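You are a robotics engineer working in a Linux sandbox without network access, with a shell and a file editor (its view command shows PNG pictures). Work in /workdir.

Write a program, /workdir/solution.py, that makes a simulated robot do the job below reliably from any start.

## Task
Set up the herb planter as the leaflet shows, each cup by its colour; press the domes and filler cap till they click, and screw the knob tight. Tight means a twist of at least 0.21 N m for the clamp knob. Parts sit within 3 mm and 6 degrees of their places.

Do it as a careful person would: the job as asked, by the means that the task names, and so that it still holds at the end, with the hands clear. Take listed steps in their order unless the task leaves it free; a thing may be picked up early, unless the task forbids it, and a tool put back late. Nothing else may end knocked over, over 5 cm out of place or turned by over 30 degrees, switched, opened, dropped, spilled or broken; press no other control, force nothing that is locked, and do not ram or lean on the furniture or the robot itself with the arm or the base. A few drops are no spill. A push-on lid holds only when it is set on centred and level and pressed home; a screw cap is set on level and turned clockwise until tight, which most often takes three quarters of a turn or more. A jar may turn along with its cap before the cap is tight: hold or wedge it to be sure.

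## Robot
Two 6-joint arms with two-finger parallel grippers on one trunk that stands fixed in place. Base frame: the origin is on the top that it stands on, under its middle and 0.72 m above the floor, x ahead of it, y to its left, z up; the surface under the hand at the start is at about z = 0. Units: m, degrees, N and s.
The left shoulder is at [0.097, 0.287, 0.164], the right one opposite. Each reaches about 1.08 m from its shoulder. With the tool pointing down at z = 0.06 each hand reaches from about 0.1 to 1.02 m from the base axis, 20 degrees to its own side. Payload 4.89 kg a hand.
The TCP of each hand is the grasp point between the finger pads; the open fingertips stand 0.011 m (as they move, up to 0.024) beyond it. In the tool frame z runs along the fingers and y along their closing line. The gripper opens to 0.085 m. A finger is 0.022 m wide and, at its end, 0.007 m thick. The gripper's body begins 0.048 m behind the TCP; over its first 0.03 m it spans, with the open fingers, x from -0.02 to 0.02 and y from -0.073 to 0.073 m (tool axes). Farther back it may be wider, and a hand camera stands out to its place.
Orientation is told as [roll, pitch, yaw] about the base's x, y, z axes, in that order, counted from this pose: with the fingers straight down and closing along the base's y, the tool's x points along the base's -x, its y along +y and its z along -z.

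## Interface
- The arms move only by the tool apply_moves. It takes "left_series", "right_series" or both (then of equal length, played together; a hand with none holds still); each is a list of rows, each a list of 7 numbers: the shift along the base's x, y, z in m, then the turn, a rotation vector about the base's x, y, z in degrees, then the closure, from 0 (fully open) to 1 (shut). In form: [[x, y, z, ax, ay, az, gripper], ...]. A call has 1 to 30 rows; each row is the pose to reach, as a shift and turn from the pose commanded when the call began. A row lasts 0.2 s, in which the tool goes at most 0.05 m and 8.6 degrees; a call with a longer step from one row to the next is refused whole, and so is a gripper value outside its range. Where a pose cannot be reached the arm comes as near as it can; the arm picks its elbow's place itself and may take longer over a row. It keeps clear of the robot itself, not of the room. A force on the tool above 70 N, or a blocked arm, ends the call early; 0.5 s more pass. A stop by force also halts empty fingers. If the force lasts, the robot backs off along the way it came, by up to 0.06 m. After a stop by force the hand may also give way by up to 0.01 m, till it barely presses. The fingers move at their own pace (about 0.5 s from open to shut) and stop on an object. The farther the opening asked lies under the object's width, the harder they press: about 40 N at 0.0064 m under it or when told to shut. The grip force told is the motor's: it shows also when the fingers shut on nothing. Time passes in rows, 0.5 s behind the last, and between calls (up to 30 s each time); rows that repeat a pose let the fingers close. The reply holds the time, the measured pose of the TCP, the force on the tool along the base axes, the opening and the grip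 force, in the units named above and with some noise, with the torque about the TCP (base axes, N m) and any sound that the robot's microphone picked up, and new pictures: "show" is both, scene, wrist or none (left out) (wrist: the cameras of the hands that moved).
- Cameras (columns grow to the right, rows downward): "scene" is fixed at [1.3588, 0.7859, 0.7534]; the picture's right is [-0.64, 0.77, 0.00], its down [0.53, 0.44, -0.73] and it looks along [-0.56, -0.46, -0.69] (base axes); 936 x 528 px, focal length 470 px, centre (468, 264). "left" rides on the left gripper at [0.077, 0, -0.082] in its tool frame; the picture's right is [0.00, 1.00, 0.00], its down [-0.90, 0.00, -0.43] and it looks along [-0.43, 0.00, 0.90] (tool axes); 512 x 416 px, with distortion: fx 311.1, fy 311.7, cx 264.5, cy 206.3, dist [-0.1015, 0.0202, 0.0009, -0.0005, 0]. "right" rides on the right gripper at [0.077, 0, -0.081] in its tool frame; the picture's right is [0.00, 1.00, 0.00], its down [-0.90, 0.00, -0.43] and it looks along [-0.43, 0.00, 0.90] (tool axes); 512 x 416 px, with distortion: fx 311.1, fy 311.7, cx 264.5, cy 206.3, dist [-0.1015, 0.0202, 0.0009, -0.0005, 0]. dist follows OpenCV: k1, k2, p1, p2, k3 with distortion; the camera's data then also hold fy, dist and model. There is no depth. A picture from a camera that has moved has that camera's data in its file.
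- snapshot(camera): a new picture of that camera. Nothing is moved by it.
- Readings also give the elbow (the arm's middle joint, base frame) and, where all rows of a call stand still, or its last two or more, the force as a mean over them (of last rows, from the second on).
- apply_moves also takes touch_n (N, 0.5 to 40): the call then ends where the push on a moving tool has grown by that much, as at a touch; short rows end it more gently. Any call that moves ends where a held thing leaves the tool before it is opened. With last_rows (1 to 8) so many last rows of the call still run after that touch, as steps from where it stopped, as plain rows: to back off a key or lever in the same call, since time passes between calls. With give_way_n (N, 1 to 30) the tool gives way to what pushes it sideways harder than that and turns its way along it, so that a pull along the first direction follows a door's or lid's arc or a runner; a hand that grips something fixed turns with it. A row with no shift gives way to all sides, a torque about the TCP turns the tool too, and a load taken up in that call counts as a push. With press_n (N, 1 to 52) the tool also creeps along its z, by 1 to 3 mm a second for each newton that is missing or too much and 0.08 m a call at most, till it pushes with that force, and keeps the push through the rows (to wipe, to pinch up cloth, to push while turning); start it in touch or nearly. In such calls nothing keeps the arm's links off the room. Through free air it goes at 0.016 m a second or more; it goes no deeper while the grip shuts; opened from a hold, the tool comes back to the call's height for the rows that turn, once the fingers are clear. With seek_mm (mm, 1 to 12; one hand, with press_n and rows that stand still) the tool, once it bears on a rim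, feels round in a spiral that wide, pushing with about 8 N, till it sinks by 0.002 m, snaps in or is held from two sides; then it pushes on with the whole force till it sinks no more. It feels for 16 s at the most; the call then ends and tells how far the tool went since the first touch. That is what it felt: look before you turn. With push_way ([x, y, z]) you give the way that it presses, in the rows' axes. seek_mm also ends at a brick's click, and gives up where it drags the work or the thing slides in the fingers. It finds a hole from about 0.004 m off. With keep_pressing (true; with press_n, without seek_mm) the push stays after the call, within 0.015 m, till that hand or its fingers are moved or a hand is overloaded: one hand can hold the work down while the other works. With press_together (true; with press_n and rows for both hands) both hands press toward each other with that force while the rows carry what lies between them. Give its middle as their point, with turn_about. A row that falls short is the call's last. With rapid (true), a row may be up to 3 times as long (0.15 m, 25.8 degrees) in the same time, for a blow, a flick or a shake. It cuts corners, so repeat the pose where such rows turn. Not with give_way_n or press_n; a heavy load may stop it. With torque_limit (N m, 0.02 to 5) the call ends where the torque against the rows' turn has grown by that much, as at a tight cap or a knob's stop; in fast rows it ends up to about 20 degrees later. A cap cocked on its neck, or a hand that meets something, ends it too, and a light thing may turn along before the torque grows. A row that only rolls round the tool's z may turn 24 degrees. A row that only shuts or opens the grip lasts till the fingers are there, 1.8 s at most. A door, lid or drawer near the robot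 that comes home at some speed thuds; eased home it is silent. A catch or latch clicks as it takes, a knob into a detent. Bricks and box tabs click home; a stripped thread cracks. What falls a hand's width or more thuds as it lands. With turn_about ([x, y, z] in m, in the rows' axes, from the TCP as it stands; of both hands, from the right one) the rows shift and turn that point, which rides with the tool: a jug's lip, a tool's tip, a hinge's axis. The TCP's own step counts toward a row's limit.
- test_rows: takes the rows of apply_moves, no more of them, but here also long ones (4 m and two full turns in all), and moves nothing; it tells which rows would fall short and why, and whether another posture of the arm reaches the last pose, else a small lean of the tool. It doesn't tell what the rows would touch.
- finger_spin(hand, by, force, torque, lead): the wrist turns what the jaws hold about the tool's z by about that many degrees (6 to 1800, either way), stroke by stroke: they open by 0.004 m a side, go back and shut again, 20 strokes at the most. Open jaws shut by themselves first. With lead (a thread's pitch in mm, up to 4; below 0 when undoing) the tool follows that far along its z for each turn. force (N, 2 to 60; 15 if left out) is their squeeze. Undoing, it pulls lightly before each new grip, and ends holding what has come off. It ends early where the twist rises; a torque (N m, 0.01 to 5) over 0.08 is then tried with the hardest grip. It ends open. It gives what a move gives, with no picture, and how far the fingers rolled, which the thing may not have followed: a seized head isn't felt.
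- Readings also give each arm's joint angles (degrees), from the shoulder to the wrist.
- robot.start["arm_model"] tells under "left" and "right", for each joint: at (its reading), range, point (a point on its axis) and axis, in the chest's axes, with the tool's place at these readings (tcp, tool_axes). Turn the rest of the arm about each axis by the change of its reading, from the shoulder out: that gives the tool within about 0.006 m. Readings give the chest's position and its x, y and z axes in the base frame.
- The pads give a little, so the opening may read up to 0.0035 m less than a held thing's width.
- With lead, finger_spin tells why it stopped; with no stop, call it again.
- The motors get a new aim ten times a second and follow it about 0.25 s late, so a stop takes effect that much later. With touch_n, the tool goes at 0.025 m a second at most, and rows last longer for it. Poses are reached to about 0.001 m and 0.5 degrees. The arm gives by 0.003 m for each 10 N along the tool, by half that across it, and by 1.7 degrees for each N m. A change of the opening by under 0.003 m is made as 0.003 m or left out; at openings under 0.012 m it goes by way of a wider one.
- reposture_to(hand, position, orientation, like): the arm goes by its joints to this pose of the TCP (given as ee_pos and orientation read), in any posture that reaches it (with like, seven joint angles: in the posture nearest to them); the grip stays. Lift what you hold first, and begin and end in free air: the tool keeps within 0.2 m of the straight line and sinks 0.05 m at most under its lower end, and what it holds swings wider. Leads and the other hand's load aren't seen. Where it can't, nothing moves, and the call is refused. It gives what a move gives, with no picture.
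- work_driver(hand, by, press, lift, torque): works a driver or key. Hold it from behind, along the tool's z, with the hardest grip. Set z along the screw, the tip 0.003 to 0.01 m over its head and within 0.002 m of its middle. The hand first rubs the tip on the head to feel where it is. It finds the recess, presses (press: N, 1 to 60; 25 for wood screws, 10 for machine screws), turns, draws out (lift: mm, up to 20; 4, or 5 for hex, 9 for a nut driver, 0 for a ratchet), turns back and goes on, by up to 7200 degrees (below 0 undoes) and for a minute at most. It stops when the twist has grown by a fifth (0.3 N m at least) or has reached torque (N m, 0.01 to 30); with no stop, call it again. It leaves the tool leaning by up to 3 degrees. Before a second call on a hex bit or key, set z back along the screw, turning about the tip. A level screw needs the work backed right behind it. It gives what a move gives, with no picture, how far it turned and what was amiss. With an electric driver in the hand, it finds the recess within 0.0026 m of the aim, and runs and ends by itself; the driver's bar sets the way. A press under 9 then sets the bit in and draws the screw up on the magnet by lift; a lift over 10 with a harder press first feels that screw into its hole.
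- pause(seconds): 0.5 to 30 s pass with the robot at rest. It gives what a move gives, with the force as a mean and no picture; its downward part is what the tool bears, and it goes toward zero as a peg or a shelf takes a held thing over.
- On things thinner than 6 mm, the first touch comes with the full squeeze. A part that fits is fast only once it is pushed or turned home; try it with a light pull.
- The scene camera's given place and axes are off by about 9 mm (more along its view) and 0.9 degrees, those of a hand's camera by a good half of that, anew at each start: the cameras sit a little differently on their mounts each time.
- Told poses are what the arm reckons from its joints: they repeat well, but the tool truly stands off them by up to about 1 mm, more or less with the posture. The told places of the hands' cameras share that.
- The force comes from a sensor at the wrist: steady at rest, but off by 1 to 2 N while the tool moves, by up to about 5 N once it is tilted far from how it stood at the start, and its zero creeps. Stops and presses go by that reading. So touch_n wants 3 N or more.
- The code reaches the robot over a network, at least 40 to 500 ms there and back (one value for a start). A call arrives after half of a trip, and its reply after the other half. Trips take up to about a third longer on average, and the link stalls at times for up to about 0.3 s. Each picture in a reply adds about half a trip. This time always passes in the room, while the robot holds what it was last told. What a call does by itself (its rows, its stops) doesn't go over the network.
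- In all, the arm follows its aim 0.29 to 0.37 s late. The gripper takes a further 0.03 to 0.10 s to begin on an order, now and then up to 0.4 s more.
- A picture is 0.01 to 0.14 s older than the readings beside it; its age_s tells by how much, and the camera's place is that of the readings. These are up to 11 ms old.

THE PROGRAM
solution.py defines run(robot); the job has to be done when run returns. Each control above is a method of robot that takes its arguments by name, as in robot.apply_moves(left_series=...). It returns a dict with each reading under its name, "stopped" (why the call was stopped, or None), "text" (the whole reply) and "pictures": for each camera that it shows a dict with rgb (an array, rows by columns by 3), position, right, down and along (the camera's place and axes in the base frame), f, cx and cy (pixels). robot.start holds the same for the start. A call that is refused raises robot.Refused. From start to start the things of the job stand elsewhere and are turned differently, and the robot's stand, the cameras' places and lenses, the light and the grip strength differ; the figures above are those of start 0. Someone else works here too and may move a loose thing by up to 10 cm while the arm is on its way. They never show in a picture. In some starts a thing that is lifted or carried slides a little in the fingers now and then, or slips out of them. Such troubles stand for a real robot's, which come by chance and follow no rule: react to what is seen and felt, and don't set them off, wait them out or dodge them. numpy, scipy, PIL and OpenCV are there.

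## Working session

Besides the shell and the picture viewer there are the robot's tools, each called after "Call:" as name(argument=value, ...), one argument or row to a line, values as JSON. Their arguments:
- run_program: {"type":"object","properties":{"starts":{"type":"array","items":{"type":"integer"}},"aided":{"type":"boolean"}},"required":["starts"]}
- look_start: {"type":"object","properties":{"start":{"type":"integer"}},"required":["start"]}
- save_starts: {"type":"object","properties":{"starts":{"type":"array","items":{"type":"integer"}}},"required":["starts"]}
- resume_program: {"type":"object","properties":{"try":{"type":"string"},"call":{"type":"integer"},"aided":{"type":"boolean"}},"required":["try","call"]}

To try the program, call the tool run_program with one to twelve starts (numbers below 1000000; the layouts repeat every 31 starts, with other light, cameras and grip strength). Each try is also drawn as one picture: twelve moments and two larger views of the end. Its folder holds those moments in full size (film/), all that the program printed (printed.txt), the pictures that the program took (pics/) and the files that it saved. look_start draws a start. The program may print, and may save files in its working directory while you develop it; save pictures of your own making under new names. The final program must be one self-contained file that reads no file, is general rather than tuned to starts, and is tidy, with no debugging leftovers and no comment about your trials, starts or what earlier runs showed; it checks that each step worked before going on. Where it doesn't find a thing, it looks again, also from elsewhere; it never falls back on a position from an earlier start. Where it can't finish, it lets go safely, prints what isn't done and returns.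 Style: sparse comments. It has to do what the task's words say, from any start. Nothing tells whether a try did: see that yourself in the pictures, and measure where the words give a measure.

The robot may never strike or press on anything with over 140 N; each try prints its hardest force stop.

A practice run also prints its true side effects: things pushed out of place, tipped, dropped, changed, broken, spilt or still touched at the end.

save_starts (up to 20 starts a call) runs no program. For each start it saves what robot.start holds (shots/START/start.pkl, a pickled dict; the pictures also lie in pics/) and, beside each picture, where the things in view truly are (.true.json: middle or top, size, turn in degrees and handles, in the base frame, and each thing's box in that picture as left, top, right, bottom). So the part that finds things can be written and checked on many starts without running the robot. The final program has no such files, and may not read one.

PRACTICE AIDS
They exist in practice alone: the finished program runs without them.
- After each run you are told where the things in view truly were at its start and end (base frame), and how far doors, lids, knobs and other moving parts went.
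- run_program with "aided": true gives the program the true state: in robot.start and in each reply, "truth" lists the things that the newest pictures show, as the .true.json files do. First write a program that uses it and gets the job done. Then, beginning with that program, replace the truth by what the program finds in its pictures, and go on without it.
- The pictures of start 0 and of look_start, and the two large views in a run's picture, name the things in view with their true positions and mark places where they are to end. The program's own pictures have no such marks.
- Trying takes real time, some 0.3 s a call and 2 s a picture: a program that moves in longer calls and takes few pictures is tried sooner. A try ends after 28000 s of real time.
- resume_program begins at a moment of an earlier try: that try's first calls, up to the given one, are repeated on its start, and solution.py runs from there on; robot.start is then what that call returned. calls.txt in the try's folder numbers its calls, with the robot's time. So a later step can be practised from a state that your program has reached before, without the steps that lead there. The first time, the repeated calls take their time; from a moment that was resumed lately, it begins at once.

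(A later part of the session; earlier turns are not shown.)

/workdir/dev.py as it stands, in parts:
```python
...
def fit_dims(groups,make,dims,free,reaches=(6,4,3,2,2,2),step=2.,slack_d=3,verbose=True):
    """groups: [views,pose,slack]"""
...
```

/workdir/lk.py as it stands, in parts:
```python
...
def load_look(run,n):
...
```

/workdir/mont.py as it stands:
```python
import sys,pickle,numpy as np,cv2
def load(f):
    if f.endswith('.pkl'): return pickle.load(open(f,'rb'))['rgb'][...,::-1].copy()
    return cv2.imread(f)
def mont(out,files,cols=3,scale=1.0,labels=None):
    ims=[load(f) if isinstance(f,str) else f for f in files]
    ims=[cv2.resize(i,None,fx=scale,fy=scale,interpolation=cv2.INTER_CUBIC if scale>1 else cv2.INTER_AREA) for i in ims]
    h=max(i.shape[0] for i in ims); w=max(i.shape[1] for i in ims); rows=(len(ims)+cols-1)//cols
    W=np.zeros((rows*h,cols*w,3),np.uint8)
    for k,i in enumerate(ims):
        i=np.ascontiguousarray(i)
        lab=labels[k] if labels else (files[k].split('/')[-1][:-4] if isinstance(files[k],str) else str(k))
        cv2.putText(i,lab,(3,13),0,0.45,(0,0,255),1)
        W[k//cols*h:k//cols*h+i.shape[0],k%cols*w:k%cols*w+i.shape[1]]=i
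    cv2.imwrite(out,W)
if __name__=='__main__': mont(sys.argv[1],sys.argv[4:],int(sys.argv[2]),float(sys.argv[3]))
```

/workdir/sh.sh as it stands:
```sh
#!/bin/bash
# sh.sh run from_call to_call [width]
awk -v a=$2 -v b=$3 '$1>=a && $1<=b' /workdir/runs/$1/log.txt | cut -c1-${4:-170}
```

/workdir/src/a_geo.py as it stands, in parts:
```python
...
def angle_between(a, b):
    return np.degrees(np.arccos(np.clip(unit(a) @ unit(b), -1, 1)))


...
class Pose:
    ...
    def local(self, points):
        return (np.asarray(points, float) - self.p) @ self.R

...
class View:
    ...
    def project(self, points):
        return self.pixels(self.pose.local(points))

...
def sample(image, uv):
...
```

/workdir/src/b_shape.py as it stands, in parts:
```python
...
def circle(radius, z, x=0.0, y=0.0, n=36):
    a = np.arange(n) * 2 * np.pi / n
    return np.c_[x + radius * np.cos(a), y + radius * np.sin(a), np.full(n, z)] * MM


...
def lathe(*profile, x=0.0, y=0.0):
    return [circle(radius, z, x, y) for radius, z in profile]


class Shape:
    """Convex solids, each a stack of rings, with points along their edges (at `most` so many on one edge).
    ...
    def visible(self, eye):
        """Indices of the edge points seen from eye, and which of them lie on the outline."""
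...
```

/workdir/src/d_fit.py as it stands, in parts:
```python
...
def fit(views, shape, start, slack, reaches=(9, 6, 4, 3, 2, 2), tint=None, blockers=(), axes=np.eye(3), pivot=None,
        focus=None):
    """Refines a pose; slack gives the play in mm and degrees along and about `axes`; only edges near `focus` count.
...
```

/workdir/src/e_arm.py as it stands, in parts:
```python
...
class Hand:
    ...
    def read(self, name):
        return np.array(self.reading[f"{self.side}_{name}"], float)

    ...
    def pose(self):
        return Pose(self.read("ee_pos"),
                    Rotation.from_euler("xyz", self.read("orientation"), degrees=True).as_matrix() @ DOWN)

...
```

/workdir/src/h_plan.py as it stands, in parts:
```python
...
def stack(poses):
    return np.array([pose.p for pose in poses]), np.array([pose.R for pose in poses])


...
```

```bash
cd /workdir && ./sh.sh 019_start200 255 520 130 | grep -v "stopped touch\|anchor" | head -90
```

```text
255 485s hold pellet [-0.4  0.3  0.1] -0.3 0.63 [-1.2  0.4  0.5] -1.6 0.66
255 485s host purple [ 0.6 -0.   0. ] -0.00 0.73
258 488s hold pellet [-0.1 -0.2  0.2] -0.2 0.63 [-0.6 -0.3  0.4] -1.1 0.67
258 488s host purple [ 0.2 -0.   0. ] -0.00 0.67
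261 498s down pellet left 1.1 [0.4 0. ] [-2.1 -0.4  0.5] [  2. -27.   2.] 37.8
264 501s confirm pellet [-0.5 -0.  -0.4] tilt 0.5 yaw -0.0 0.42
264 501s ==== STEP 10 dome cpu 57
266 505s sight dome [ 0.2 -0.4  0.1] tilt 0 score 0.75
268 508s sight dome [-0.4  0.   0. ] tilt 0 score 0.79
272 516s grip dome tilt 7 direct True w 41.1/42.8 [ 0.1 -0.3  0.6] [-1.3  0.2  0. ] 13.4
275 522s hold dome [-0.4  0.  -0.2] -0.1 0.42 [-0.8  0.1  0.4] 0.9 0.49
275 522s hold search dome [-4.7 -0.1  6.5] -4.5 0.60
275 522s host blue [-0.2 -0.2 -0. ] 0.00 0.62
278 526s hold dome [-0.2  0.  -0.1] -0.1 0.57 [ 0.2  0.1 -0.9] 0.9 0.60
278 526s host blue [ 0.  0. -0.] -0.00 0.60
283 536s down dome left 0.6 [ 0.6 -0.3] [ 0.3 -0.1  0.2] [ 2. -2.  3.] 18.3
286 539s confirm dome [-0.3 -0.4 -0.1] tilt 0.3 yaw -0.0 0.39
290 546s top left [0.1 0.3 5.3] [-1.  -0.4  0. ]
291 548s press 30 left [2.5 1.  4.5]  [-2.9 -1.2 29.8]
292 551s press 42 left [2.8 1.1 4.2]  [-4.1 -1.8 41.8]
293 553s press 52 left [3.1 1.4 3.9]  [-6.2 -2.1 51.9]
294 555s MISHAP advance Mishap the dome doesn't click 
298 564s sight dome [ 0.5 -0.3  0.1] tilt 0 score 0.71
300 566s sight dome [-0.   0.3  0. ] tilt 0 score 0.72
303 573s grip dome tilt 0 direct True w 41.4/42.8 [-0.1 -0.5  0.7] [-0.6  0.   1.7] 12.8
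306 581s hold dome [-0.1 -0.  -0. ] -0.0 0.30 [0.4 0.  1. ] 0.2 0.43
306 581s hold search dome [0.4 0.  1. ] 0.2 0.43
306 581s host blue [ 0.3 -0.1  0. ] -0.00 0.40
309 585s hold dome [-0.  0.  0.] -0.0 0.32 [1.3 0.1 1. ] 1.5 0.35
309 585s hold search dome [-4.5  0.2  0.5] -20.2 0.45
309 585s host blue [ 0.1 -0.2  0. ] 0.00 0.44
314 592s down dome left 20.4 [0.5 0.5] [0.2 0.3 0.3] [  8. -11.   1.] 16.1
320 600s down dome left 20.3 [1.2 0.4] [-0.9  0.1 -0.5] [ -3. -15.   1.] 16.8
326 608s down dome left 20.4 [-0.3  0.5] [-0.8  0.4  0.6] [ -2. -23.   2.] 16.4
332 615s down dome left 20.2 [ 0.5 -1.3] [-0.4  0.2  0.5] [ -2. -16.   2.] 16.2
338 623s down dome left 21.3 [0.2 0.6] [-0.7 -0.2  0. ] [ -1. -12.   1.] 16.3
344 631s down dome left 20.6 [-1.5 -0. ] [-0.7 -0.6 -0.4] [  8. -12.   1.] 16.4
347 635s down dome left 20.2 [ 2.3 -0.1] [-0.8 -0.2 -0.4] [  1. -11.   2.] 16.5
350 639s down dome left 19.4 [-2.1  0.9] [-0.7 -0.4  0.5] [  6. -14.   2.] 15.7
356 647s down dome left 20.6 [ 1.5 -1.4] [-1.2  0.6  0.2] [ -6. -20.   2.] 15.9
359 651s down dome left 21.1 [-0.4  2.2] [-1.  -0.1 -0.1] [  0. -16.   1.] 15.9
362 655s down dome left 21.3 [-0.4 -2.5] [-1.1  0.4 -0.1] [ -4. -18.   2.] 16.0
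368 662s down dome left 21.5 [1.3 2.2] [-1.  -0.1  0.2] [  0. -15.   1.] 16.1
374 670s down dome left 21.8 [-1.9 -0.4] [-0.5  0.1 -0.2] [ -2. -10.   1.] 16.0
375 671s MISHAP advance Mishap the dome doesn't go in 
378 675s hold dome [-0.  0.  0.] -0.0 0.24 [-0.2  0.1  0.2] -0.2 0.25
378 675s hold search dome [-15.6  -0.3  16.7] -69.0 0.35
378 675s host blue [ 0.1 -0.1  0. ] 0.00 0.34
381 679s hold dome [0. 0. 0.] 0.0 0.24 [-2.2  0.1 -1.5] -2.4 0.28
381 679s hold search dome [-14.2   0.1  10.7] -47.5 0.53
381 679s host blue [ 0.1 -0.   0. ] -0.00 0.34
381 679s MISHAP advance Mishap the dome has slid in the fingers 
382 682s resting [5]
384 687s hold dome [-0. -0. -0.] -0.0 0.09 [-0.5  0.  -0.3] -0.6 0.14
384 687s hold search dome [ -8.1  -0.1 -24.6] -45.1 0.36
386 691s aside dome [735.  330.1   0. ] tilt 0 tool 47 [-0.4  0.  -5.5]
390 700s sight dome [ 0.2 -0.2  0. ] tilt 0 score 0.77
392 703s sight dome [0.2 0.2 0. ] tilt 0 score 0.81
395 710s grip dome tilt 15 direct False w 41.4/42.8 [ 0.3 -0.4  0.6] [-0.8 -0.7  0. ] 10.2
396 711s resting [5]
398 716s hold dome [-0.2  0.  -0. ] 0.0 0.30 [-0.8 -0.   1.3] 0.4 0.47
398 716s hold search dome [-0.8 -0.   1.3] 0.4 0.47
400 720s aside dome [685.  705.1   0. ] tilt 0 tool 15 [ 0.4  0.1 -0.3]
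404 726s sight dome [-0.  -0.   0.3] tilt 0 score 0.74
406 728s sight dome [-0.1 -0.3 -0. ] tilt 0 score 0.81
409 735s grip dome tilt 0 direct True w 40.7/42.8 [0.2 0.1 0.7] [-0.3 -0.4  0.1] 9.3
412 742s hold dome [-0.3 -0.1 -0.2] -0.0 0.37 [-0.7  0.1 -0.3] 1.1 0.55
412 742s host blue [ 0.  -0.1 -0. ] 0.00 0.29
415 744s hold dome [ 0.1 -0.   0. ] 0.0 0.41 [ 0.7 -0.  -0.2] 1.7 0.48
415 744s hold search dome [ 0.7 -0.  -0.2] 1.7 0.48
415 744s host blue [ 0.  -0.1 -0. ] -0.00 0.26
420 751s down dome left 23.7 [-0.3 -0.5] [ 0.8 -0.7  2.2] [ -1. -16.   2.] 8.7
426 759s down dome left 22.8 [ 1.7 -0.6] [-0.3  0.2  0.4] [ -5. -13.   1.] 8.3
431 765s down dome left 24.2 [-0.9  0.7] [-0.5 -0.4  0.4] [  5. -10.   0.] 9.1
436 772s down dome left 23.0 [ 1.  -1.3] [-0.4  0.2 -0.2] [ -4. -11.  -2.] 8.3
442 780s down dome left 23.9 [0.6 1.5] [-0.4  0.1  0.9] [ -4. -12.   1.] 8.7
445 784s down dome left 23.5 [-0.4 -0.8] [-0.4 -0.1 -0.4] [-2. -7.  0.] 8.1
451 792s down dome left 22.6 [ 3.  -0.4] [-0.4  0.2  0.4] [ -7. -10.   2.] 8.7
455 797s down dome left 24.5 [-1.7  1. ] [-0.2  0.1  0.6] [-4. -7.  0.] 8.7
458 802s down dome left 22.5 [ 1.9 -1.9] [-0.5 -0.3  0.2] [  0. -13.   1.] 8.9
464 809s down dome left 24.5 [-0.   2.3] [-0.5  0.1  1. ] [ -9. -13.   0.] 8.7
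467 814s down dome left 23.1 [-0.  -1.9] [-1.1  0.2 -0.3] [ -3. -16.   2.] 8.5
470 818s down dome left 24.0 [1.9 2. ] [-0.4 -0.4 -0.8] [ 4. -8.  0.] 8.0
474 824s down dome left 23.9 [-1.7 -1.2] [-0.1 -0.1  0.1] [ 3. -6.  2.] 8.6
475 825s MISHAP advance Mishap the dome doesn't go in 
478 829s hold dome [ 0.  0. -0.] -0.0 0.05 [0.5 0.1 0.1] 0.3 0.08
478 829s hold search dome [ -2.3  -0.1 -10. ] -0.8 0.34
478 829s host blue [-0.2  0.1 -0. ] -0.00 0.28
481 832s hold dome [ 0. -0.  0.] -0.0 0.06 [ 0.2 -0.1  0.1] -0.1 0.07
481 832s hold search dome [ -2.    0.  -10.8] -0.5 0.44
```

```bash
cd /workdir && cat src/b_shape.py; cat v/t66.py; cat lk.py
```

```text
# ---------------------------------------------------------------- shapes (mm)

def rectangle(x0, x1, y0, y1, z):
    return np.array([[x0, y0, z], [x1, y0, z], [x1, y1, z], [x0, y1, z]], float) * MM


def circle(radius, z, x=0.0, y=0.0, n=36):
    a = np.arange(n) * 2 * np.pi / n
    return np.c_[x + radius * np.cos(a), y + radius * np.sin(a), np.full(n, z)] * MM


def box(x0, x1, y0, y1, z0, z1):
    return [rectangle(x0, x1, y0, y1, z0), rectangle(x0, x1, y0, y1, z1)]


def rounded(x0, x1, y0, y1, z0, z1, r):
    rings = []
    for z, out in ((z0, 0.02), (z0 + 0.3 * r, 0.7), (z0 + r, 1), (z1 - r, 1), (z1 - 0.3 * r, 0.7), (z1, 0.02)):
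        a = np.radians(np.add.outer([180, 270, 0, 90], [0, 45, 90]).ravel())
        centres = np.repeat(rectangle(x0 + r, x1 - r, y0 + r, y1 - r, z), 3, 0)
        rings.append(centres + np.c_[np.cos(a), np.sin(a), 0 * a] * r * out * MM)
    return rings


def square(half, z0, z1, x=0.0, y=0.0):
    return box(x - half, x + half, y - half, y + half, z0, z1)


def lathe(*profile, x=0.0, y=0.0):
    return [circle(radius, z, x, y) for radius, z in profile]


class Shape:
    """Convex solids, each a stack of rings, with points along their edges (at `most` so many on one edge).

    marks: counterclockwise outlines on faces, or seen through a clear shape; holes: lower and upper rings of through holes;
    mouth: the half-widths and height of an opening through which the inside is seen."""

    def __init__(self, solids, marks=(), step=3.0, most=999, holes=(), mouth=None, clear=False):
        self.solids, self.mouth, self.clear, self.planes, edges = solids, mouth, clear, [], []
        for rings in solids:
            walls = []
            for low, high in zip(rings, rings[1:]):
                n = np.cross(np.roll(low, -1, 0) - low, high - low)
                walls.append(n / np.linalg.norm(n, axis=1, keepdims=True))
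                edges += zip(low, high, walls[-1], np.roll(walls[-1], 1, 0))
            faces = [np.tile(-Z, (len(rings[0]), 1))] + walls + [np.tile(Z, (len(rings[0]), 1))]
            for ring, below, above in zip(rings, faces, faces[1:]):
                edges += zip(ring, np.roll(ring, -1, 0), below, above)
            bevels = [unit(a + b) for _, _, a, b in edges[-12:]] if len(rings[0]) == 4 else []
            normals = np.vstack(walls + bevels + [-Z, Z])
            self.planes.append((normals, (np.vstack(rings) @ normals.T).max(0)))
        solid_edges = len(edges)
        marks = [(ring, unit(np.cross(ring, np.roll(ring, -1, 0)).sum(0))) for ring in marks]
        for ring, normal in marks + [(ring, 0 * Z) for hole in holes for ring in hole]:
            edges += [(a, b, normal, normal) for a, b in zip(ring, np.roll(ring, -1, 0))]
        start, end, first, second = map(np.array, zip(*edges))
        counts = self.counts(np.minimum(np.linalg.norm(end - start, axis=1) / (step * MM), most))
        owner = np.repeat(np.arange(len(edges)), counts)
        along = np.concatenate([(np.arange(c) + 0.5) / c for c in counts])
        self.tangents = (end - start)[owner]
        self.points = start[owner] + self.tangents * along[:, None]
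        self.tangents /= np.linalg.norm(self.tangents, axis=1, keepdims=True)
        self.first, self.second = first[owner], second[owner]
        self.holes, self.rims = holes and Shape(holes), np.flatnonzero(~self.first.any(1))
        self.sharp = (np.sum(self.first * self.second, 1) < 0.5) | (owner >= solid_edges)
        self.outward = (self.first + self.second)[owner < solid_edges]
        self.outward /= np.linalg.norm(self.outward, axis=1, keepdims=True)
        self.corners = np.vstack([np.vstack(rings) for rings in solids])
        self.middle = (self.corners.min(0) + self.corners.max(0)) / 2
        self.centre = np.average([np.vstack(rings).mean(0) for rings in solids], 0,
                                 [ConvexHull(np.vstack(rings)).volume for rings in solids])
        self.outline = self.points[np.random.default_rng(0).permutation(len(self.points))[:70]]
        self.size = np.ptp(self.corners, axis=0).max()
        self.radius = np.linalg.norm(self.corners - self.middle, axis=1).max()

    @staticmethod
    def counts(lengths):
        return np.maximum(1, np.round(lengths)).astype(int)

    def distance(self, points):
        """How far points lie outside the solids (a lower bound; negative inside)."""
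        return np.min([(points @ normals.T - offsets).max(-1) for normals, offsets in self.planes], 0)

    def probes(self, depth, count=110):
        """Points a little inside and a little outside the edges."""
        edge = self.points[:len(self.outward)]
        inside, outside = edge - depth * self.outward, edge + 1.6 * depth * self.outward
        outside = outside[self.distance(outside) > 0.5 * depth]
        return [p[np.random.default_rng(0).permutation(len(p))[:count]] for p in (inside, outside)]

    def crossings(self, points, eye):
        """Whether the line of sight meets the shape before, and behind, each point."""
        d = eye - points
        d /= np.linalg.norm(d, axis=1, keepdims=True)
        before, behind = np.zeros((2, len(points)), bool)
        for normals, offsets in self.planes:
            rate = d @ normals.T
            rate[np.abs(rate) < 1e-9] = 1e-9
            t = (offsets - 0.25 * MM - points @ normals.T) / rate
            enter, leave = np.where(rate < 0, t, -9).max(1), np.where(rate > 0, t, 9).min(1)
            before |= leave > np.maximum(enter, 0)
            behind |= leave > enter
        return before, behind

    def visible(self, eye):
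        """Indices of the edge points seen from eye, and which of them lie on the outline."""
        d = eye - self.points
        a, b = np.sum(d * self.first, 1) > 0, np.sum(d * self.second, 1) > 0
        index = np.flatnonzero((a ^ b) | (a & b & self.sharp))
        hidden, backed = self.crossings(self.points[index], eye)
        if self.mouth is not None:
            limit, points = np.array(self.mouth) * MM, self.points[index]
            through = points + d[index] * ((limit[2] - points[:, 2]) / d[index, 2])[:, None]
            hidden &= ~((np.abs(points) < limit).all(1) & (np.abs(through) < limit)[:, :2].all(1))
        index, outline = index[~hidden], ((a ^ b)[index] & ~backed)[~hidden]
        through = self.rims
        if self.holes:
            rims = self.points[through]
            across = 1.96 * (self.holes.middle[2] - rims[:, 2]) / d[through, 2]
            through = through[self.holes.distance(rims + d[through] * across[:, None]) < 0]
        elif self.clear:
            through = np.arange(len(self.outward), len(self.points))
            through = through[np.sum(d[through] * np.cross(self.tangents[through], Z), 1) * d[through, 2] < 0]
        return np.r_[index, through], np.r_[outline, through < 0]

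    def silhouette(self, view, pose, scale=1.0, origin=(0, 0), size=None):
        mask = np.zeros(size or view.clear.shape, np.uint8)
        for rings in self.solids:
            uv = (view.project(pose(np.vstack(rings))) - origin) * scale
            cv2.fillConvexPoly(mask, cv2.convexHull(np.round(uv * 16).astype(np.int32)), 1, shift=4)
        return mask > 0
# replay every hold look; print where the outcome moves the part by >1.5mm or differs from the log
exec(open('lk.py').read().split("if __name__")[0])
import re
np.set_printoptions(precision=1,suppress=True)
msgs=[]
def note(*a): msgs.append(' '.join(map(str,a)))
only=sys.argv[2].split(',') if len(sys.argv)>2 else None
tot={}
for f in sorted(glob.glob(f'runs/{sys.argv[1]}/log.txt')):
    run=f.split('/')[1]; L=open(f).read().splitlines()
    for l in L:
        w=l.split()
        if len(w)>3 and w[2]=='hold' and w[3]!='search' and (not only or w[3] in only):
            n=int(w[0]); v,W,T,held=load_look(run,n); t,hold=held; msgs.clear()
            pivot=T.p+T.axis*(fingertip(pickle.load(open(f'runs/{run}/looks/{n:03d}.pkl','rb'))['w'])-t.kind.grips[0][2]*MM)
            r=in_fingers(v,t.kind,T,T@hold,pivot); d=np.linalg.norm(r.pose(t.shape.outline)-(T@hold)(t.shape.outline),axis=1).max()/MM
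            tot.setdefault(t.name,[]).append(r.score)
            if d>2.2 or r.score<.4: print(run[-7:],n,t.name,f'moved {d:.1f} rot {turn_of(r.pose.R@(T@hold).R.T)@T.R} {r.score:.2f} |',' '.join(w[4:]))
print({k:(len(v),round(float(np.median(v)),2)) for k,v in tot.items()})
exec(open('dev.py').read())
def load_look(run,n):
    d=pickle.load(open(f'runs/{run}/looks/{n:03d}.pkl','rb')); s=d['state']
    v=View(d['pic'],Pose(*s['mount']),s['grey']); T=Pose(d['ee'],d['R']); v.cover(fingers(d['w']).silhouette(v,T),4)
    W=World(np.array([.06,.42,.164])); W.edges=s['edges']
    for nm,p,R,sc,home in s['things']:
        t=Thing(SEATED_DECK if nm=='deck' and home else KINDS[nm],Pose(p,R),sc); t.home=home; W.things.append(t)
    held=None
    if s['held']: held=(W.things[s['held'][0]],Pose(*s['held'][1])); held[0].pose=T@held[1]
    return v,W,T,held
def looks(run): return sorted(int(os.path.basename(f)[:-4]) for f in glob.glob(f'runs/{run}/looks/*.pkl'))
if __name__=='__main__':
    ims=[];lab=[]; zoom=float(sys.argv[1]); cols=int(sys.argv[2])
    for a in sys.argv[3:]:
        run,ns,*names=a.split(':')
        for n in ns.split(','):
            n=min(looks(run),key=lambda k:abs(k-int(n))); v,W,T,held=load_look(run,n)
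            items=[(t.shape,t.pose) for t in W.things if (t.name in names[0].split(',') if names else True) and v.shows(t.pose(t.shape.outline)).mean()>.05]
            ims.append(draw(v,items,zoom=zoom,crop=False)); lab.append(f'{run[-7:]} {n}')
    mont('v/m.png',ims,cols,1,lab)
```

```bash
cd /workdir && sed -n 95,192p src/a_geo.py; cat dev.py | head -80
```

```text
    def axis(self):
        return self.R[:, 2]

    @property
    def yaw(self):
        return heading(self.R[:, 0])

    @property
    def tilt(self):
        return angle_between(self.axis, Z)


class View:
    """A picture with its camera; `mount` corrects the camera's told pose, `grey` is the table's colour."""

    def __init__(self, picture, mount=None, grey=None):
        u, _, vt = np.linalg.svd(np.array([picture["right"], picture["down"], picture["along"]], float).T)
        self.told = Pose(picture["position"], u @ vt)
        self.pose, self.grey, self.tints = self.told @ (mount or Pose()), grey, {}
        self.focal = np.array([picture["f"], picture.get("fy", picture["f"])], float)
        self.centre = np.array([picture["cx"], picture["cy"]], float)
        self.dist = np.array(picture.get("dist", np.zeros(5)), float)
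        self.rgb = np.ascontiguousarray(np.asarray(picture["rgb"], np.uint8)[..., :3])
        self.smooth = cv2.GaussianBlur(self.rgb.astype(np.float32), (0, 0), 0.6)
        self.clear = np.pad(np.ones(np.array(self.rgb.shape[:2]) - 4, np.uint8), 2)

    def cover(self, mask, margin):
        self.clear[cv2.dilate(mask.astype(np.uint8), np.ones((2 * margin + 1,) * 2)) > 0] = 0

    def tint(self, name):
        """How well each pixel has the named colour, from 0 to 255."""
        if not self.tints:
            self.tints = tints(self.smooth, self.grey)
        return self.tints[name]

    def excess(self, name, inside, outside):
        """How much more of a colour some pixels have than others, from -1 to 1."""
        def more(tint):
            return sample(self.tint(tint), inside) / 255 - sample(self.tint(tint), outside) / 255

        if name == "black":
            return np.maximum(more(name), np.clip(-3.5 * more("light"), -1, 1) * sample(self.tint(name), inside) / 255)
        return np.clip(10 * np.maximum(more("cool"), more("light")), -1, 1) if name == "glass" else more(name)

    def shows(self, points):
        return (sample(self.clear, self.project(points)) > 0) & (self.pose.local(points)[..., 2] > 0.03)

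    def pixels(self, local):
        depth = np.maximum(local[..., 2], 1e-3)
        x, y = local[..., 0] / depth, local[..., 1] / depth
        k1, k2, p1, p2, k3 = self.dist
        r = np.minimum(x * x + y * y, 3.0)
        gain = 1 + r * (k1 + r * (k2 + r * k3))
        uv = np.stack([x * gain + 2 * p1 * x * y + p2 * (r + 2 * x * x),
                       y * gain + p1 * (r + 2 * y * y) + 2 * p2 * x * y], -1)
        return np.clip(uv * self.focal + self.centre, -3000, 3000)

    def project(self, points):
        return self.pixels(self.pose.local(points))

    def rays(self, uv):
        uv = np.asarray(uv, float)
        matrix = np.diag([*self.focal, 1.0])
        matrix[:2, 2] = self.centre
        flat = cv2.undistortPointsIter(uv.reshape(-1, 1, 2), matrix, self.dist, None, None, (3, 20, 1e-7))
        flat = flat.reshape(-1, 2)
        return (np.c_[flat, np.ones(len(flat))] @ self.pose.R.T).reshape(uv.shape[:-1] + (3,))


def sample(image, uv):
    flat = np.asarray(uv, np.float32).reshape(-1, 2)
    n = len(flat)
    grid = np.zeros((n // 1024 + 1, 1024, 2), np.float32)
    grid.reshape(-1, 2)[:n] = flat
    out = cv2.remap(image, grid, None, cv2.INTER_LINEAR, borderValue=0)
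    return out.reshape((-1,) + image.shape[2:])[:n].reshape(np.shape(uv)[:-1] + image.shape[2:])


def band(values, low, high, soft):
    return np.clip(np.minimum(values - low, high - values) / soft + 0.5, 0, 1)


def tints(rgb, grey):
    r, g, b = np.moveaxis((rgb + 4) / np.float32(grey), -1, 0)
    total = r + g + b
    x, y = (r - (g + b) / 2) / total, 0.866 * (g - b) / total
    hue, strength, light = np.degrees(np.arctan2(y, x)), np.hypot(x, y), np.log(total / 3)
    maps = {name: band(np.abs(wrap(hue - middle)), -99, half, 0.6 * half) * band(strength, low, high, 0.3 * low + 0.02)
            * band(light, dim, bright, 0.25) for name, (middle, half, low, high, dim, bright) in TINTS.items()}
    maps["table"] = band(strength, -1, 0.035, 0.02) * band(light, -0.55, 0.35, 0.2)
    maps["black"] = band(strength, -1, 0.12, 0.05) * band(light, -9, -0.5, 0.3)
    maps["white"] = band(strength, -1, 0.09, 0.04) * band(light, 0.3, 9, 0.2)
    maps["metal"] = band(strength, -1, 0.14, 0.05) * band(x, 0.02, 1, 0.02) * band(light, -0.3, 9, 0.3)
    maps["glass"] = band(strength, -1, 0.09, 0.04) * band(y, -0.03, 0.032, 0.015) * np.maximum(
        band(x - 0.03 * light, -1, -0.02, 0.02) * band(light, -0.15, 9, 0.2), 0.8 * band(light, 0.25, 9, 0.25))
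    maps["cool"], maps["light"] = np.clip((0.24 - x) / 0.4, 0, 1), np.clip(light / 4 + 0.6, 0, 1)
    maps["brown"] *= band(light + 0.07 * (hue - 21), -9, -0.3, 0.3)
    return {name: np.uint8(255 * m) for name, m in maps.items()}
import glob,pickle,json,sys,os
for f in sorted(glob.glob('/workdir/src/*.py')): exec(compile(open(f).read(),f,'exec'))
def note(*a): print(*a)
from mont import mont,load
np.set_printoptions(precision=4,suppress=True,linewidth=160)
def rough_mask(v):
    m=np.ones(v.clear.shape,np.uint8)
    cv2.fillPoly(m,[np.array([[0,416],[0,385],[50,362],[100,295],[135,272],[150,310],[85,416]]),np.array([[512,416],[512,385],[460,345],[405,275],[375,275],[365,310],[430,416]])],0)
    m[:2]=0;m[-2:]=0;m[:,:2]=0;m[:,-2:]=0
    v.clear=m; return v
def V(f,mount=None): return rough_mask(View(pickle.load(open(f,'rb')),mount))
def draw(v,items,zoom=3,crop=True,pad=12,size=None):
    im=v.rgb[...,::-1].astype(np.uint8); uvs=[]
    for shape,pose in items:
        i,o=shape.visible(pose.local(v.pose.p)); uvs.append((v.project(pose(shape.points[i])),o))
    al=np.vstack([u for u,o in uvs]) if uvs else None
    if crop:
        lo=np.clip(al.min(0)-pad,0,np.array(im.shape[1::-1])-20).astype(int); hi=np.clip(al.max(0)+pad,lo+20,im.shape[1::-1]).astype(int)
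    else: lo=np.zeros(2,int); hi=np.array(im.shape[1::-1])
    if size: zoom=size/max(hi-lo)
    im=cv2.resize(im[lo[1]:hi[1],lo[0]:hi[0]],None,fx=zoom,fy=zoom,interpolation=cv2.INTER_CUBIC)
    for uv,o in uvs:
        for p,q in zip((uv-lo+.5)*zoom-.5,o): cv2.circle(im,(int(p[0]*16),int(p[1]*16)),12,(255,255,0) if q else (255,0,255),-1,cv2.LINE_AA,4)
    return im
def ortho(v,pose,z,xr,yr,res=.25):
    xs=np.arange(xr[0],xr[1],res); ys=np.arange(yr[1],yr[0],-res)
    P=np.stack([*np.meshgrid(xs,ys),np.full((len(ys),len(xs)),z)],-1)*MM
    im=sample(v.rgb,v.project(pose(P)))[...,::-1].clip(0,255).astype(np.uint8).copy()
    for x in range(int(np.ceil(xr[0]/10))*10,int(xr[1]),10):
        u=int((x-xr[0])/res); cv2.line(im,(u,0),(u,6),(0,255,255)); 
        if x%20==0: cv2.putText(im,str(x),(u-10,28),0,.4,(0,255,255))
    for y in range(int(np.ceil(yr[0]/10))*10,int(yr[1]),10):
        u=int((yr[1]-y)/res); cv2.line(im,(0,u),(6,u),(0,255,255)); cv2.putText(im,str(y),(8,u+4),0,.4,(0,255,255))
    return im
def fit_dims(groups,make,dims,free,reaches=(6,4,3,2,2,2),step=2.,slack_d=3,verbose=True):
    """groups: [views,pose,slack]"""
    from scipy.optimize import least_squares
    dims=dict(dims); orig=Shape.counts
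    for reach in reaches:
        Shape.counts=staticmethod(orig); keep={}
        def rec(l): keep[len(l)]=orig(l); return keep[len(l)]
        Shape.counts=staticmethod(rec); sh=make(dims); 
        Shape.counts=staticmethod(lambda l:keep[len(l)])
        ms=[[(v,match_edges(v,sh,g[1],reach)) for v in g[0]] for g in groups]
        n=len(free); cache={}
        def mk(x):
            k=tuple(x[:n])
            if k not in cache: cache[k]=make({**dims,**{f:dims[f]+x[i]*1000 for i,f in enumerate(free)}})
            return cache[k]
        def ps(x,j): return Pose(groups[j][1].p).nudged(x[n+6*j:n+6*j+6])@Pose(R=groups[j][1].R)
        def misses(x):
            s=mk(x); return np.concatenate([edge_misses(v,s,ps(x,j),m) for j,mm in enumerate(ms) for v,m in mm if m])
        w=np.concatenate([m[3] for mm in ms for v,m in mm if m])
        sl=np.r_[np.full(n,slack_d*MM),np.concatenate([np.r_[np.array(g[2][:3])*MM,np.radians(g[2][3:])]+1e-7 for g in groups])]
        x=solve(misses,w,sl,np.zeros(len(sl)),.45*reach); r=misses(x)
        for j,g in enumerate(groups): g[1]=ps(x,j)
        for i,f in enumerate(free): dims[f]+=x[i]*1000
    Shape.counts=staticmethod(orig)
    if verbose:
        print({k:round(float(v),2) for k,v in dims.items()},'med',np.median(np.abs(r[w>0])).round(2),'found',(w>0).mean().round(2))
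        for g in groups: print('   ',g[1].p,round(g[1].yaw,2),round(g[1].tilt,2))
    return dims
STARTS=list(range(32))+[34,42]
def raw(s): return pickle.load(open(glob.glob(f'/workdir/runs/0[01][089]_start{s}/survey.pkl')[0],'rb'))
def truth(s):
    out=[]
    for f in glob.glob(f'/workdir/shots/{s%31}/**/*.true.json',recursive=True):
        for t in json.load(open(f))['things']:
            if not any(o['centre']==t['centre'] for o in out): out.append(t)
    return out
def old_mask(v):
    m=np.ones(v.clear.shape,np.uint8)
    cv2.fillPoly(m,[np.array([[0,416],[0,290],[50,290],[120,235],[165,235],[175,290],[135,385],[380,385],[350,290],[355,235],[400,235],[470,300],[512,300],[512,416]])],0)
    m[:2]=0;m[-2:]=0;m[:,:2]=0;m[:,-2:]=0
    v.clear=m; return v
def survey(s):
    d=raw(s); m=Pose(*pickle.load(open('/workdir/mounts.pkl','rb'))[s]); vs=[]
    for p in d['pics']:
        v=View(p,m); v.cover(fingers(p['w']).silhouette(v,Pose(p['ee'],p['R'])),4); vs.append(v)
    g=table_grey(vs)
```

```bash
cd /workdir && cat > v/t71.py <<'EOF'
exec(open('lk.py').read().split("if __name__")[0])
ims=[];lab=[]
for run,n in [('019_start207',274),('019_start200',275),('017_start134',286),('019_start204',321)]:
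    v,W,T,held=load_look(run,n); t=held[0]; half=90; size=600
    c=v.project(t.middle); lo=np.clip(c-half,0,np.array([512,416])-2*half).astype(int); z=size/(2*half)
    im=cv2.resize(v.rgb[lo[1]:lo[1]+2*half,lo[0]:lo[0]+2*half,::-1],(size,size),interpolation=cv2.INTER_CUBIC).astype(float)
    b=cv2.GaussianBlur(im,(0,0),12); im=np.uint8(np.clip(128+(b-128)*.7+3*(im-b),0,255))
    i,q=t.shape.visible(t.pose.local(v.pose.p))
    for p in (v.project(t.pose(t.shape.points[i]))-lo+.5)*z-.5:
        cv2.circle(im,(int(p[0]*16),int(p[1]*16)),20,(0,0,255),-1,cv2.LINE_AA,4)
    ims.append(im); lab.append(f'{run} {n}')
mont('v/m.png',ims,2,1,lab)
EOF
python v/t71.py
```

```text
(no output)
```

View /workdir/v/m.png

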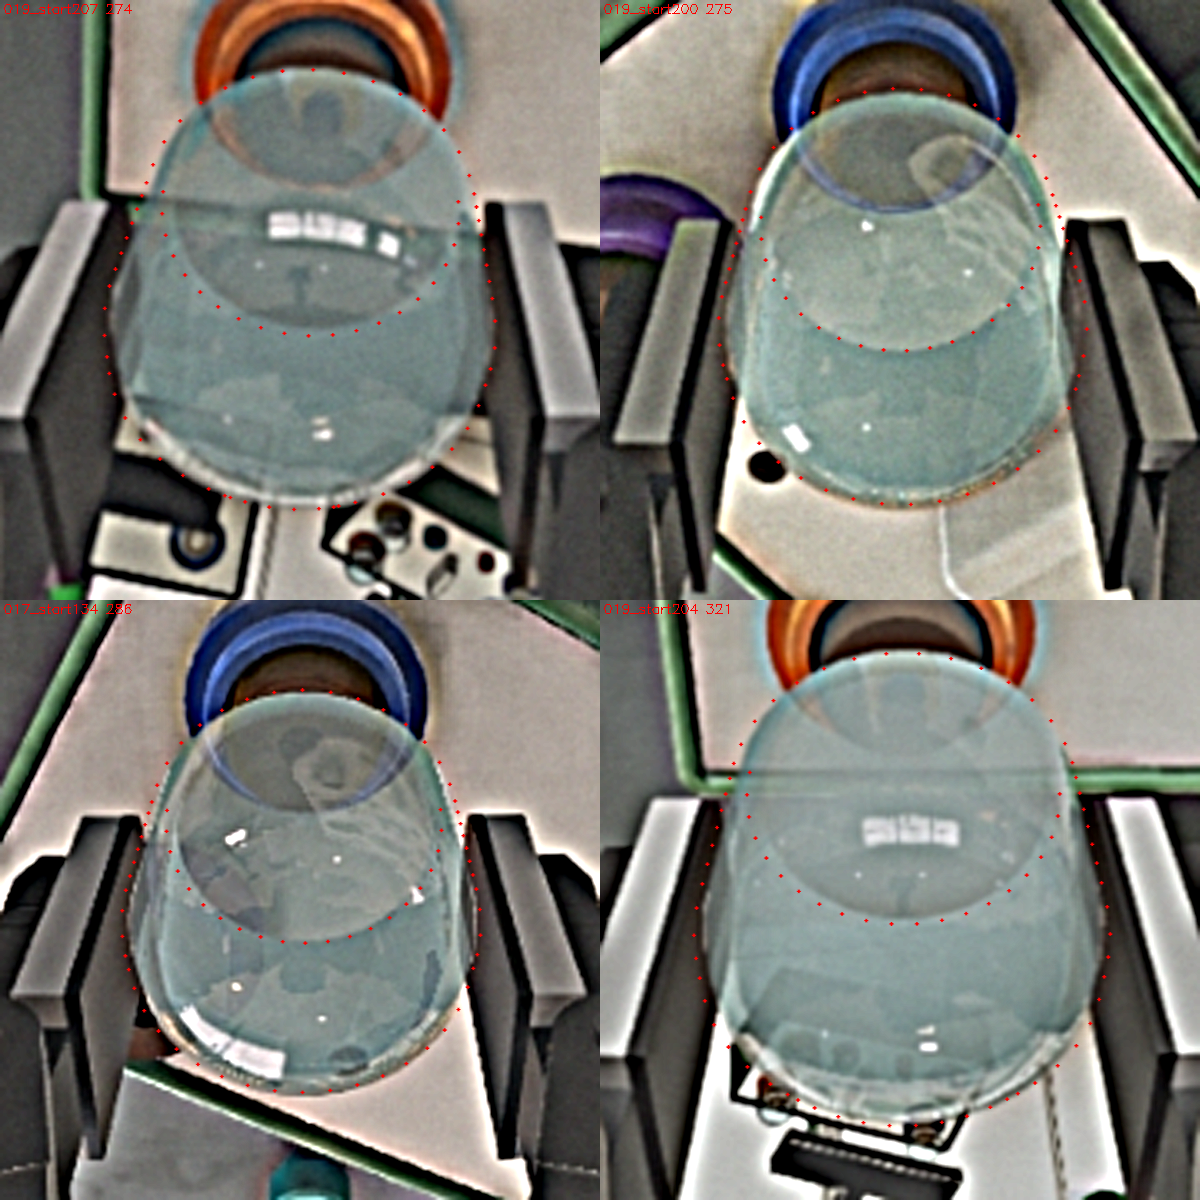

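```bash
cd /workdir && cat > v/t72.py <<'EOF'
exec(open('lk.py').read().split("if __name__")[0])
import re
def first_holds(name,pat='01[79]_*'):
    out=[]
    for f in sorted(glob.glob(f'runs/{pat}/log.txt')):
        run=f.split('/')[1]; fresh=False
        for l in open(f):
            w=l.split()
            if len(w)>3 and w[2]=='grip': fresh=w[3]==name
            if len(w)>3 and w[2]=='hold' and w[3]==name and fresh: out.append((run,int(w[0]))); fresh=False
    return out
if __name__=='__main__':
    L=first_holds('dome'); print(len(L))
    # mean radial edge profile in the frame of predicted pose, for upright holds
    acc=None;n=0
    for run,k in L:
        v,W,T,held=load_look(run,k); t=held[0]
        if angle_between(held[1].axis,-Z)>2: continue
        pose,sc=fit([v],t.shape,t.pose,(0.8,.5,.1,.1,.1,.1),(6,4,3,2,2),'glass',axes=T.R)
        c=v.project(pose([0,0,.018]))
        uv=np.stack(np.meshgrid(np.arange(-90,90,.2),np.arange(-100,100,.2)),-1)+c
        g=np.log(v.smooth+10); e=np.sqrt(sum(cv2.Sobel(g,-1,*d)**2 for d in((1,0),(0,1))).sum(2)); e=np.minimum(e,.5)
        im=sample(e,uv); acc=im if acc is None else acc+im; n+=1
        if n==1:
            i,q=t.shape.visible(pose.local(v.pose.p)); P=(v.project(pose(t.shape.points[i]))-c+[90,100])*5
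    im=np.uint8(np.clip(acc/n/.4,0,1)*255); im=cv2.cvtColor(im,cv2.COLOR_GRAY2BGR)
    for p in P: cv2.circle(im,(int(p[0]*16),int(p[1]*16)),30,(0,0,255),-1,cv2.LINE_AA,4)
    cv2.imwrite('v/m.png',im); print(n)
EOF
python v/t72.py
```

```text
162
85
```

View /workdir/v/m.png

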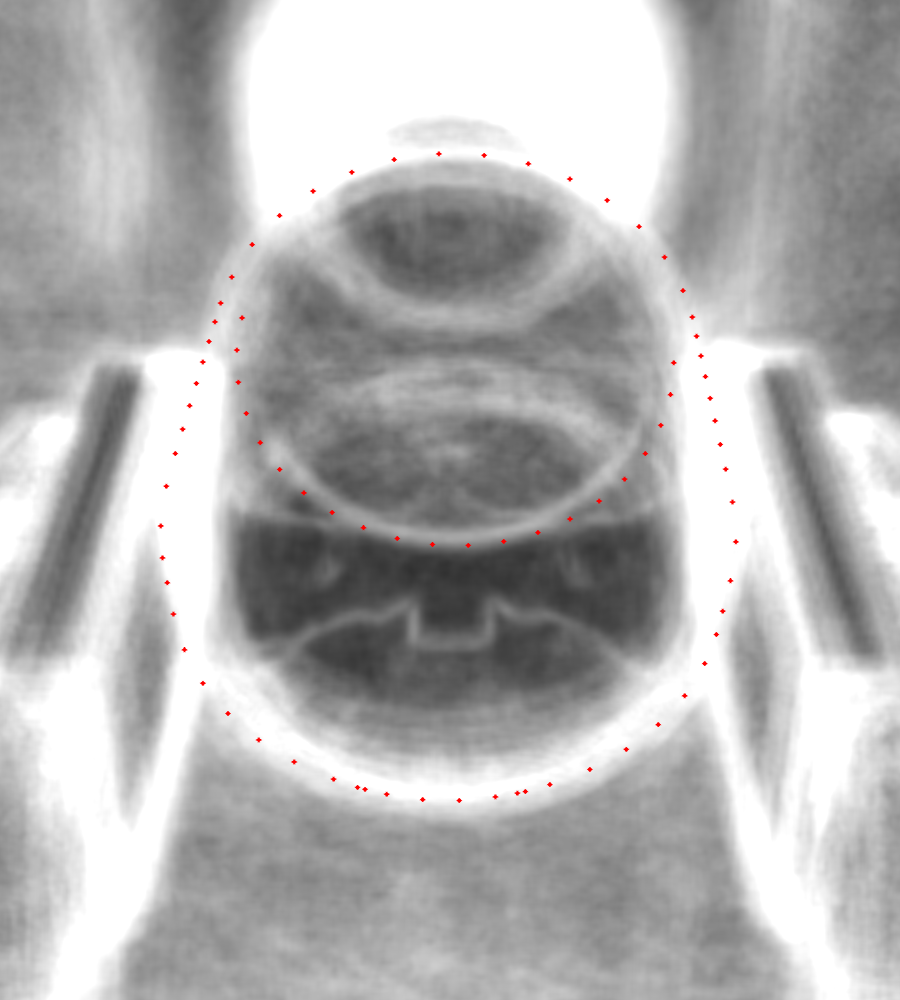

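```bash
cd /workdir && cat > v/t73.py <<'EOF'
exec(open('v/t72.py').read().split("if __name__=='__main__':\n    L=")[0])
L=first_holds('dome')
G=[]
for run,k in L[::3]:
    v,W,T,held=load_look(run,k); t=held[0]
    if fit([v],t.shape,t.pose,(0.8,.5,.8,.4,1,.5),(6,4,3,2,2),'glass',axes=T.R)[1]>.35: G.append([[v],t.pose,[.6,.6,.3,.3,.3,0]])
print(len(G))
def make(d): return Shape([lathe((d['r0'], 0), (d['r1'], d['z1']), (d['r2'], 29.9), (d['r3'], 33.8), (10.6, d['z4']))], [circle(d['ri'], d['zi'])], clear=True)
d=dict(r0=21.5,r1=21.5,z1=24.5,r2=19.8,r3=15.6,z4=35.3,ri=19.4,zi=0)
for part in (G[:len(G)//2],G[len(G)//2:]):
    e=fit_dims(part,make,d,['r0','r1','r2','r3','z4','ri'],reaches=(4,3,2,2,2),slack_d=1,verbose=False); print({k:round(float(x),2) for k,x in e.items()})
EOF
time python v/t73.py
```

```text
40
{'r0': 21.27, 'r1': 21.16, 'z1': 24.5, 'r2': 20.11, 'r3': 16.23, 'z4': 35.54, 'ri': 18.75, 'zi': 0.0}
{'r0': 21.27, 'r1': 21.37, 'z1': 24.5, 'r2': 19.91, 'r3': 15.64, 'z4': 35.3, 'ri': 18.72, 'zi': 0.0}
real	0m5.080s
user	0m6.009s
sys	0m0.295s
```

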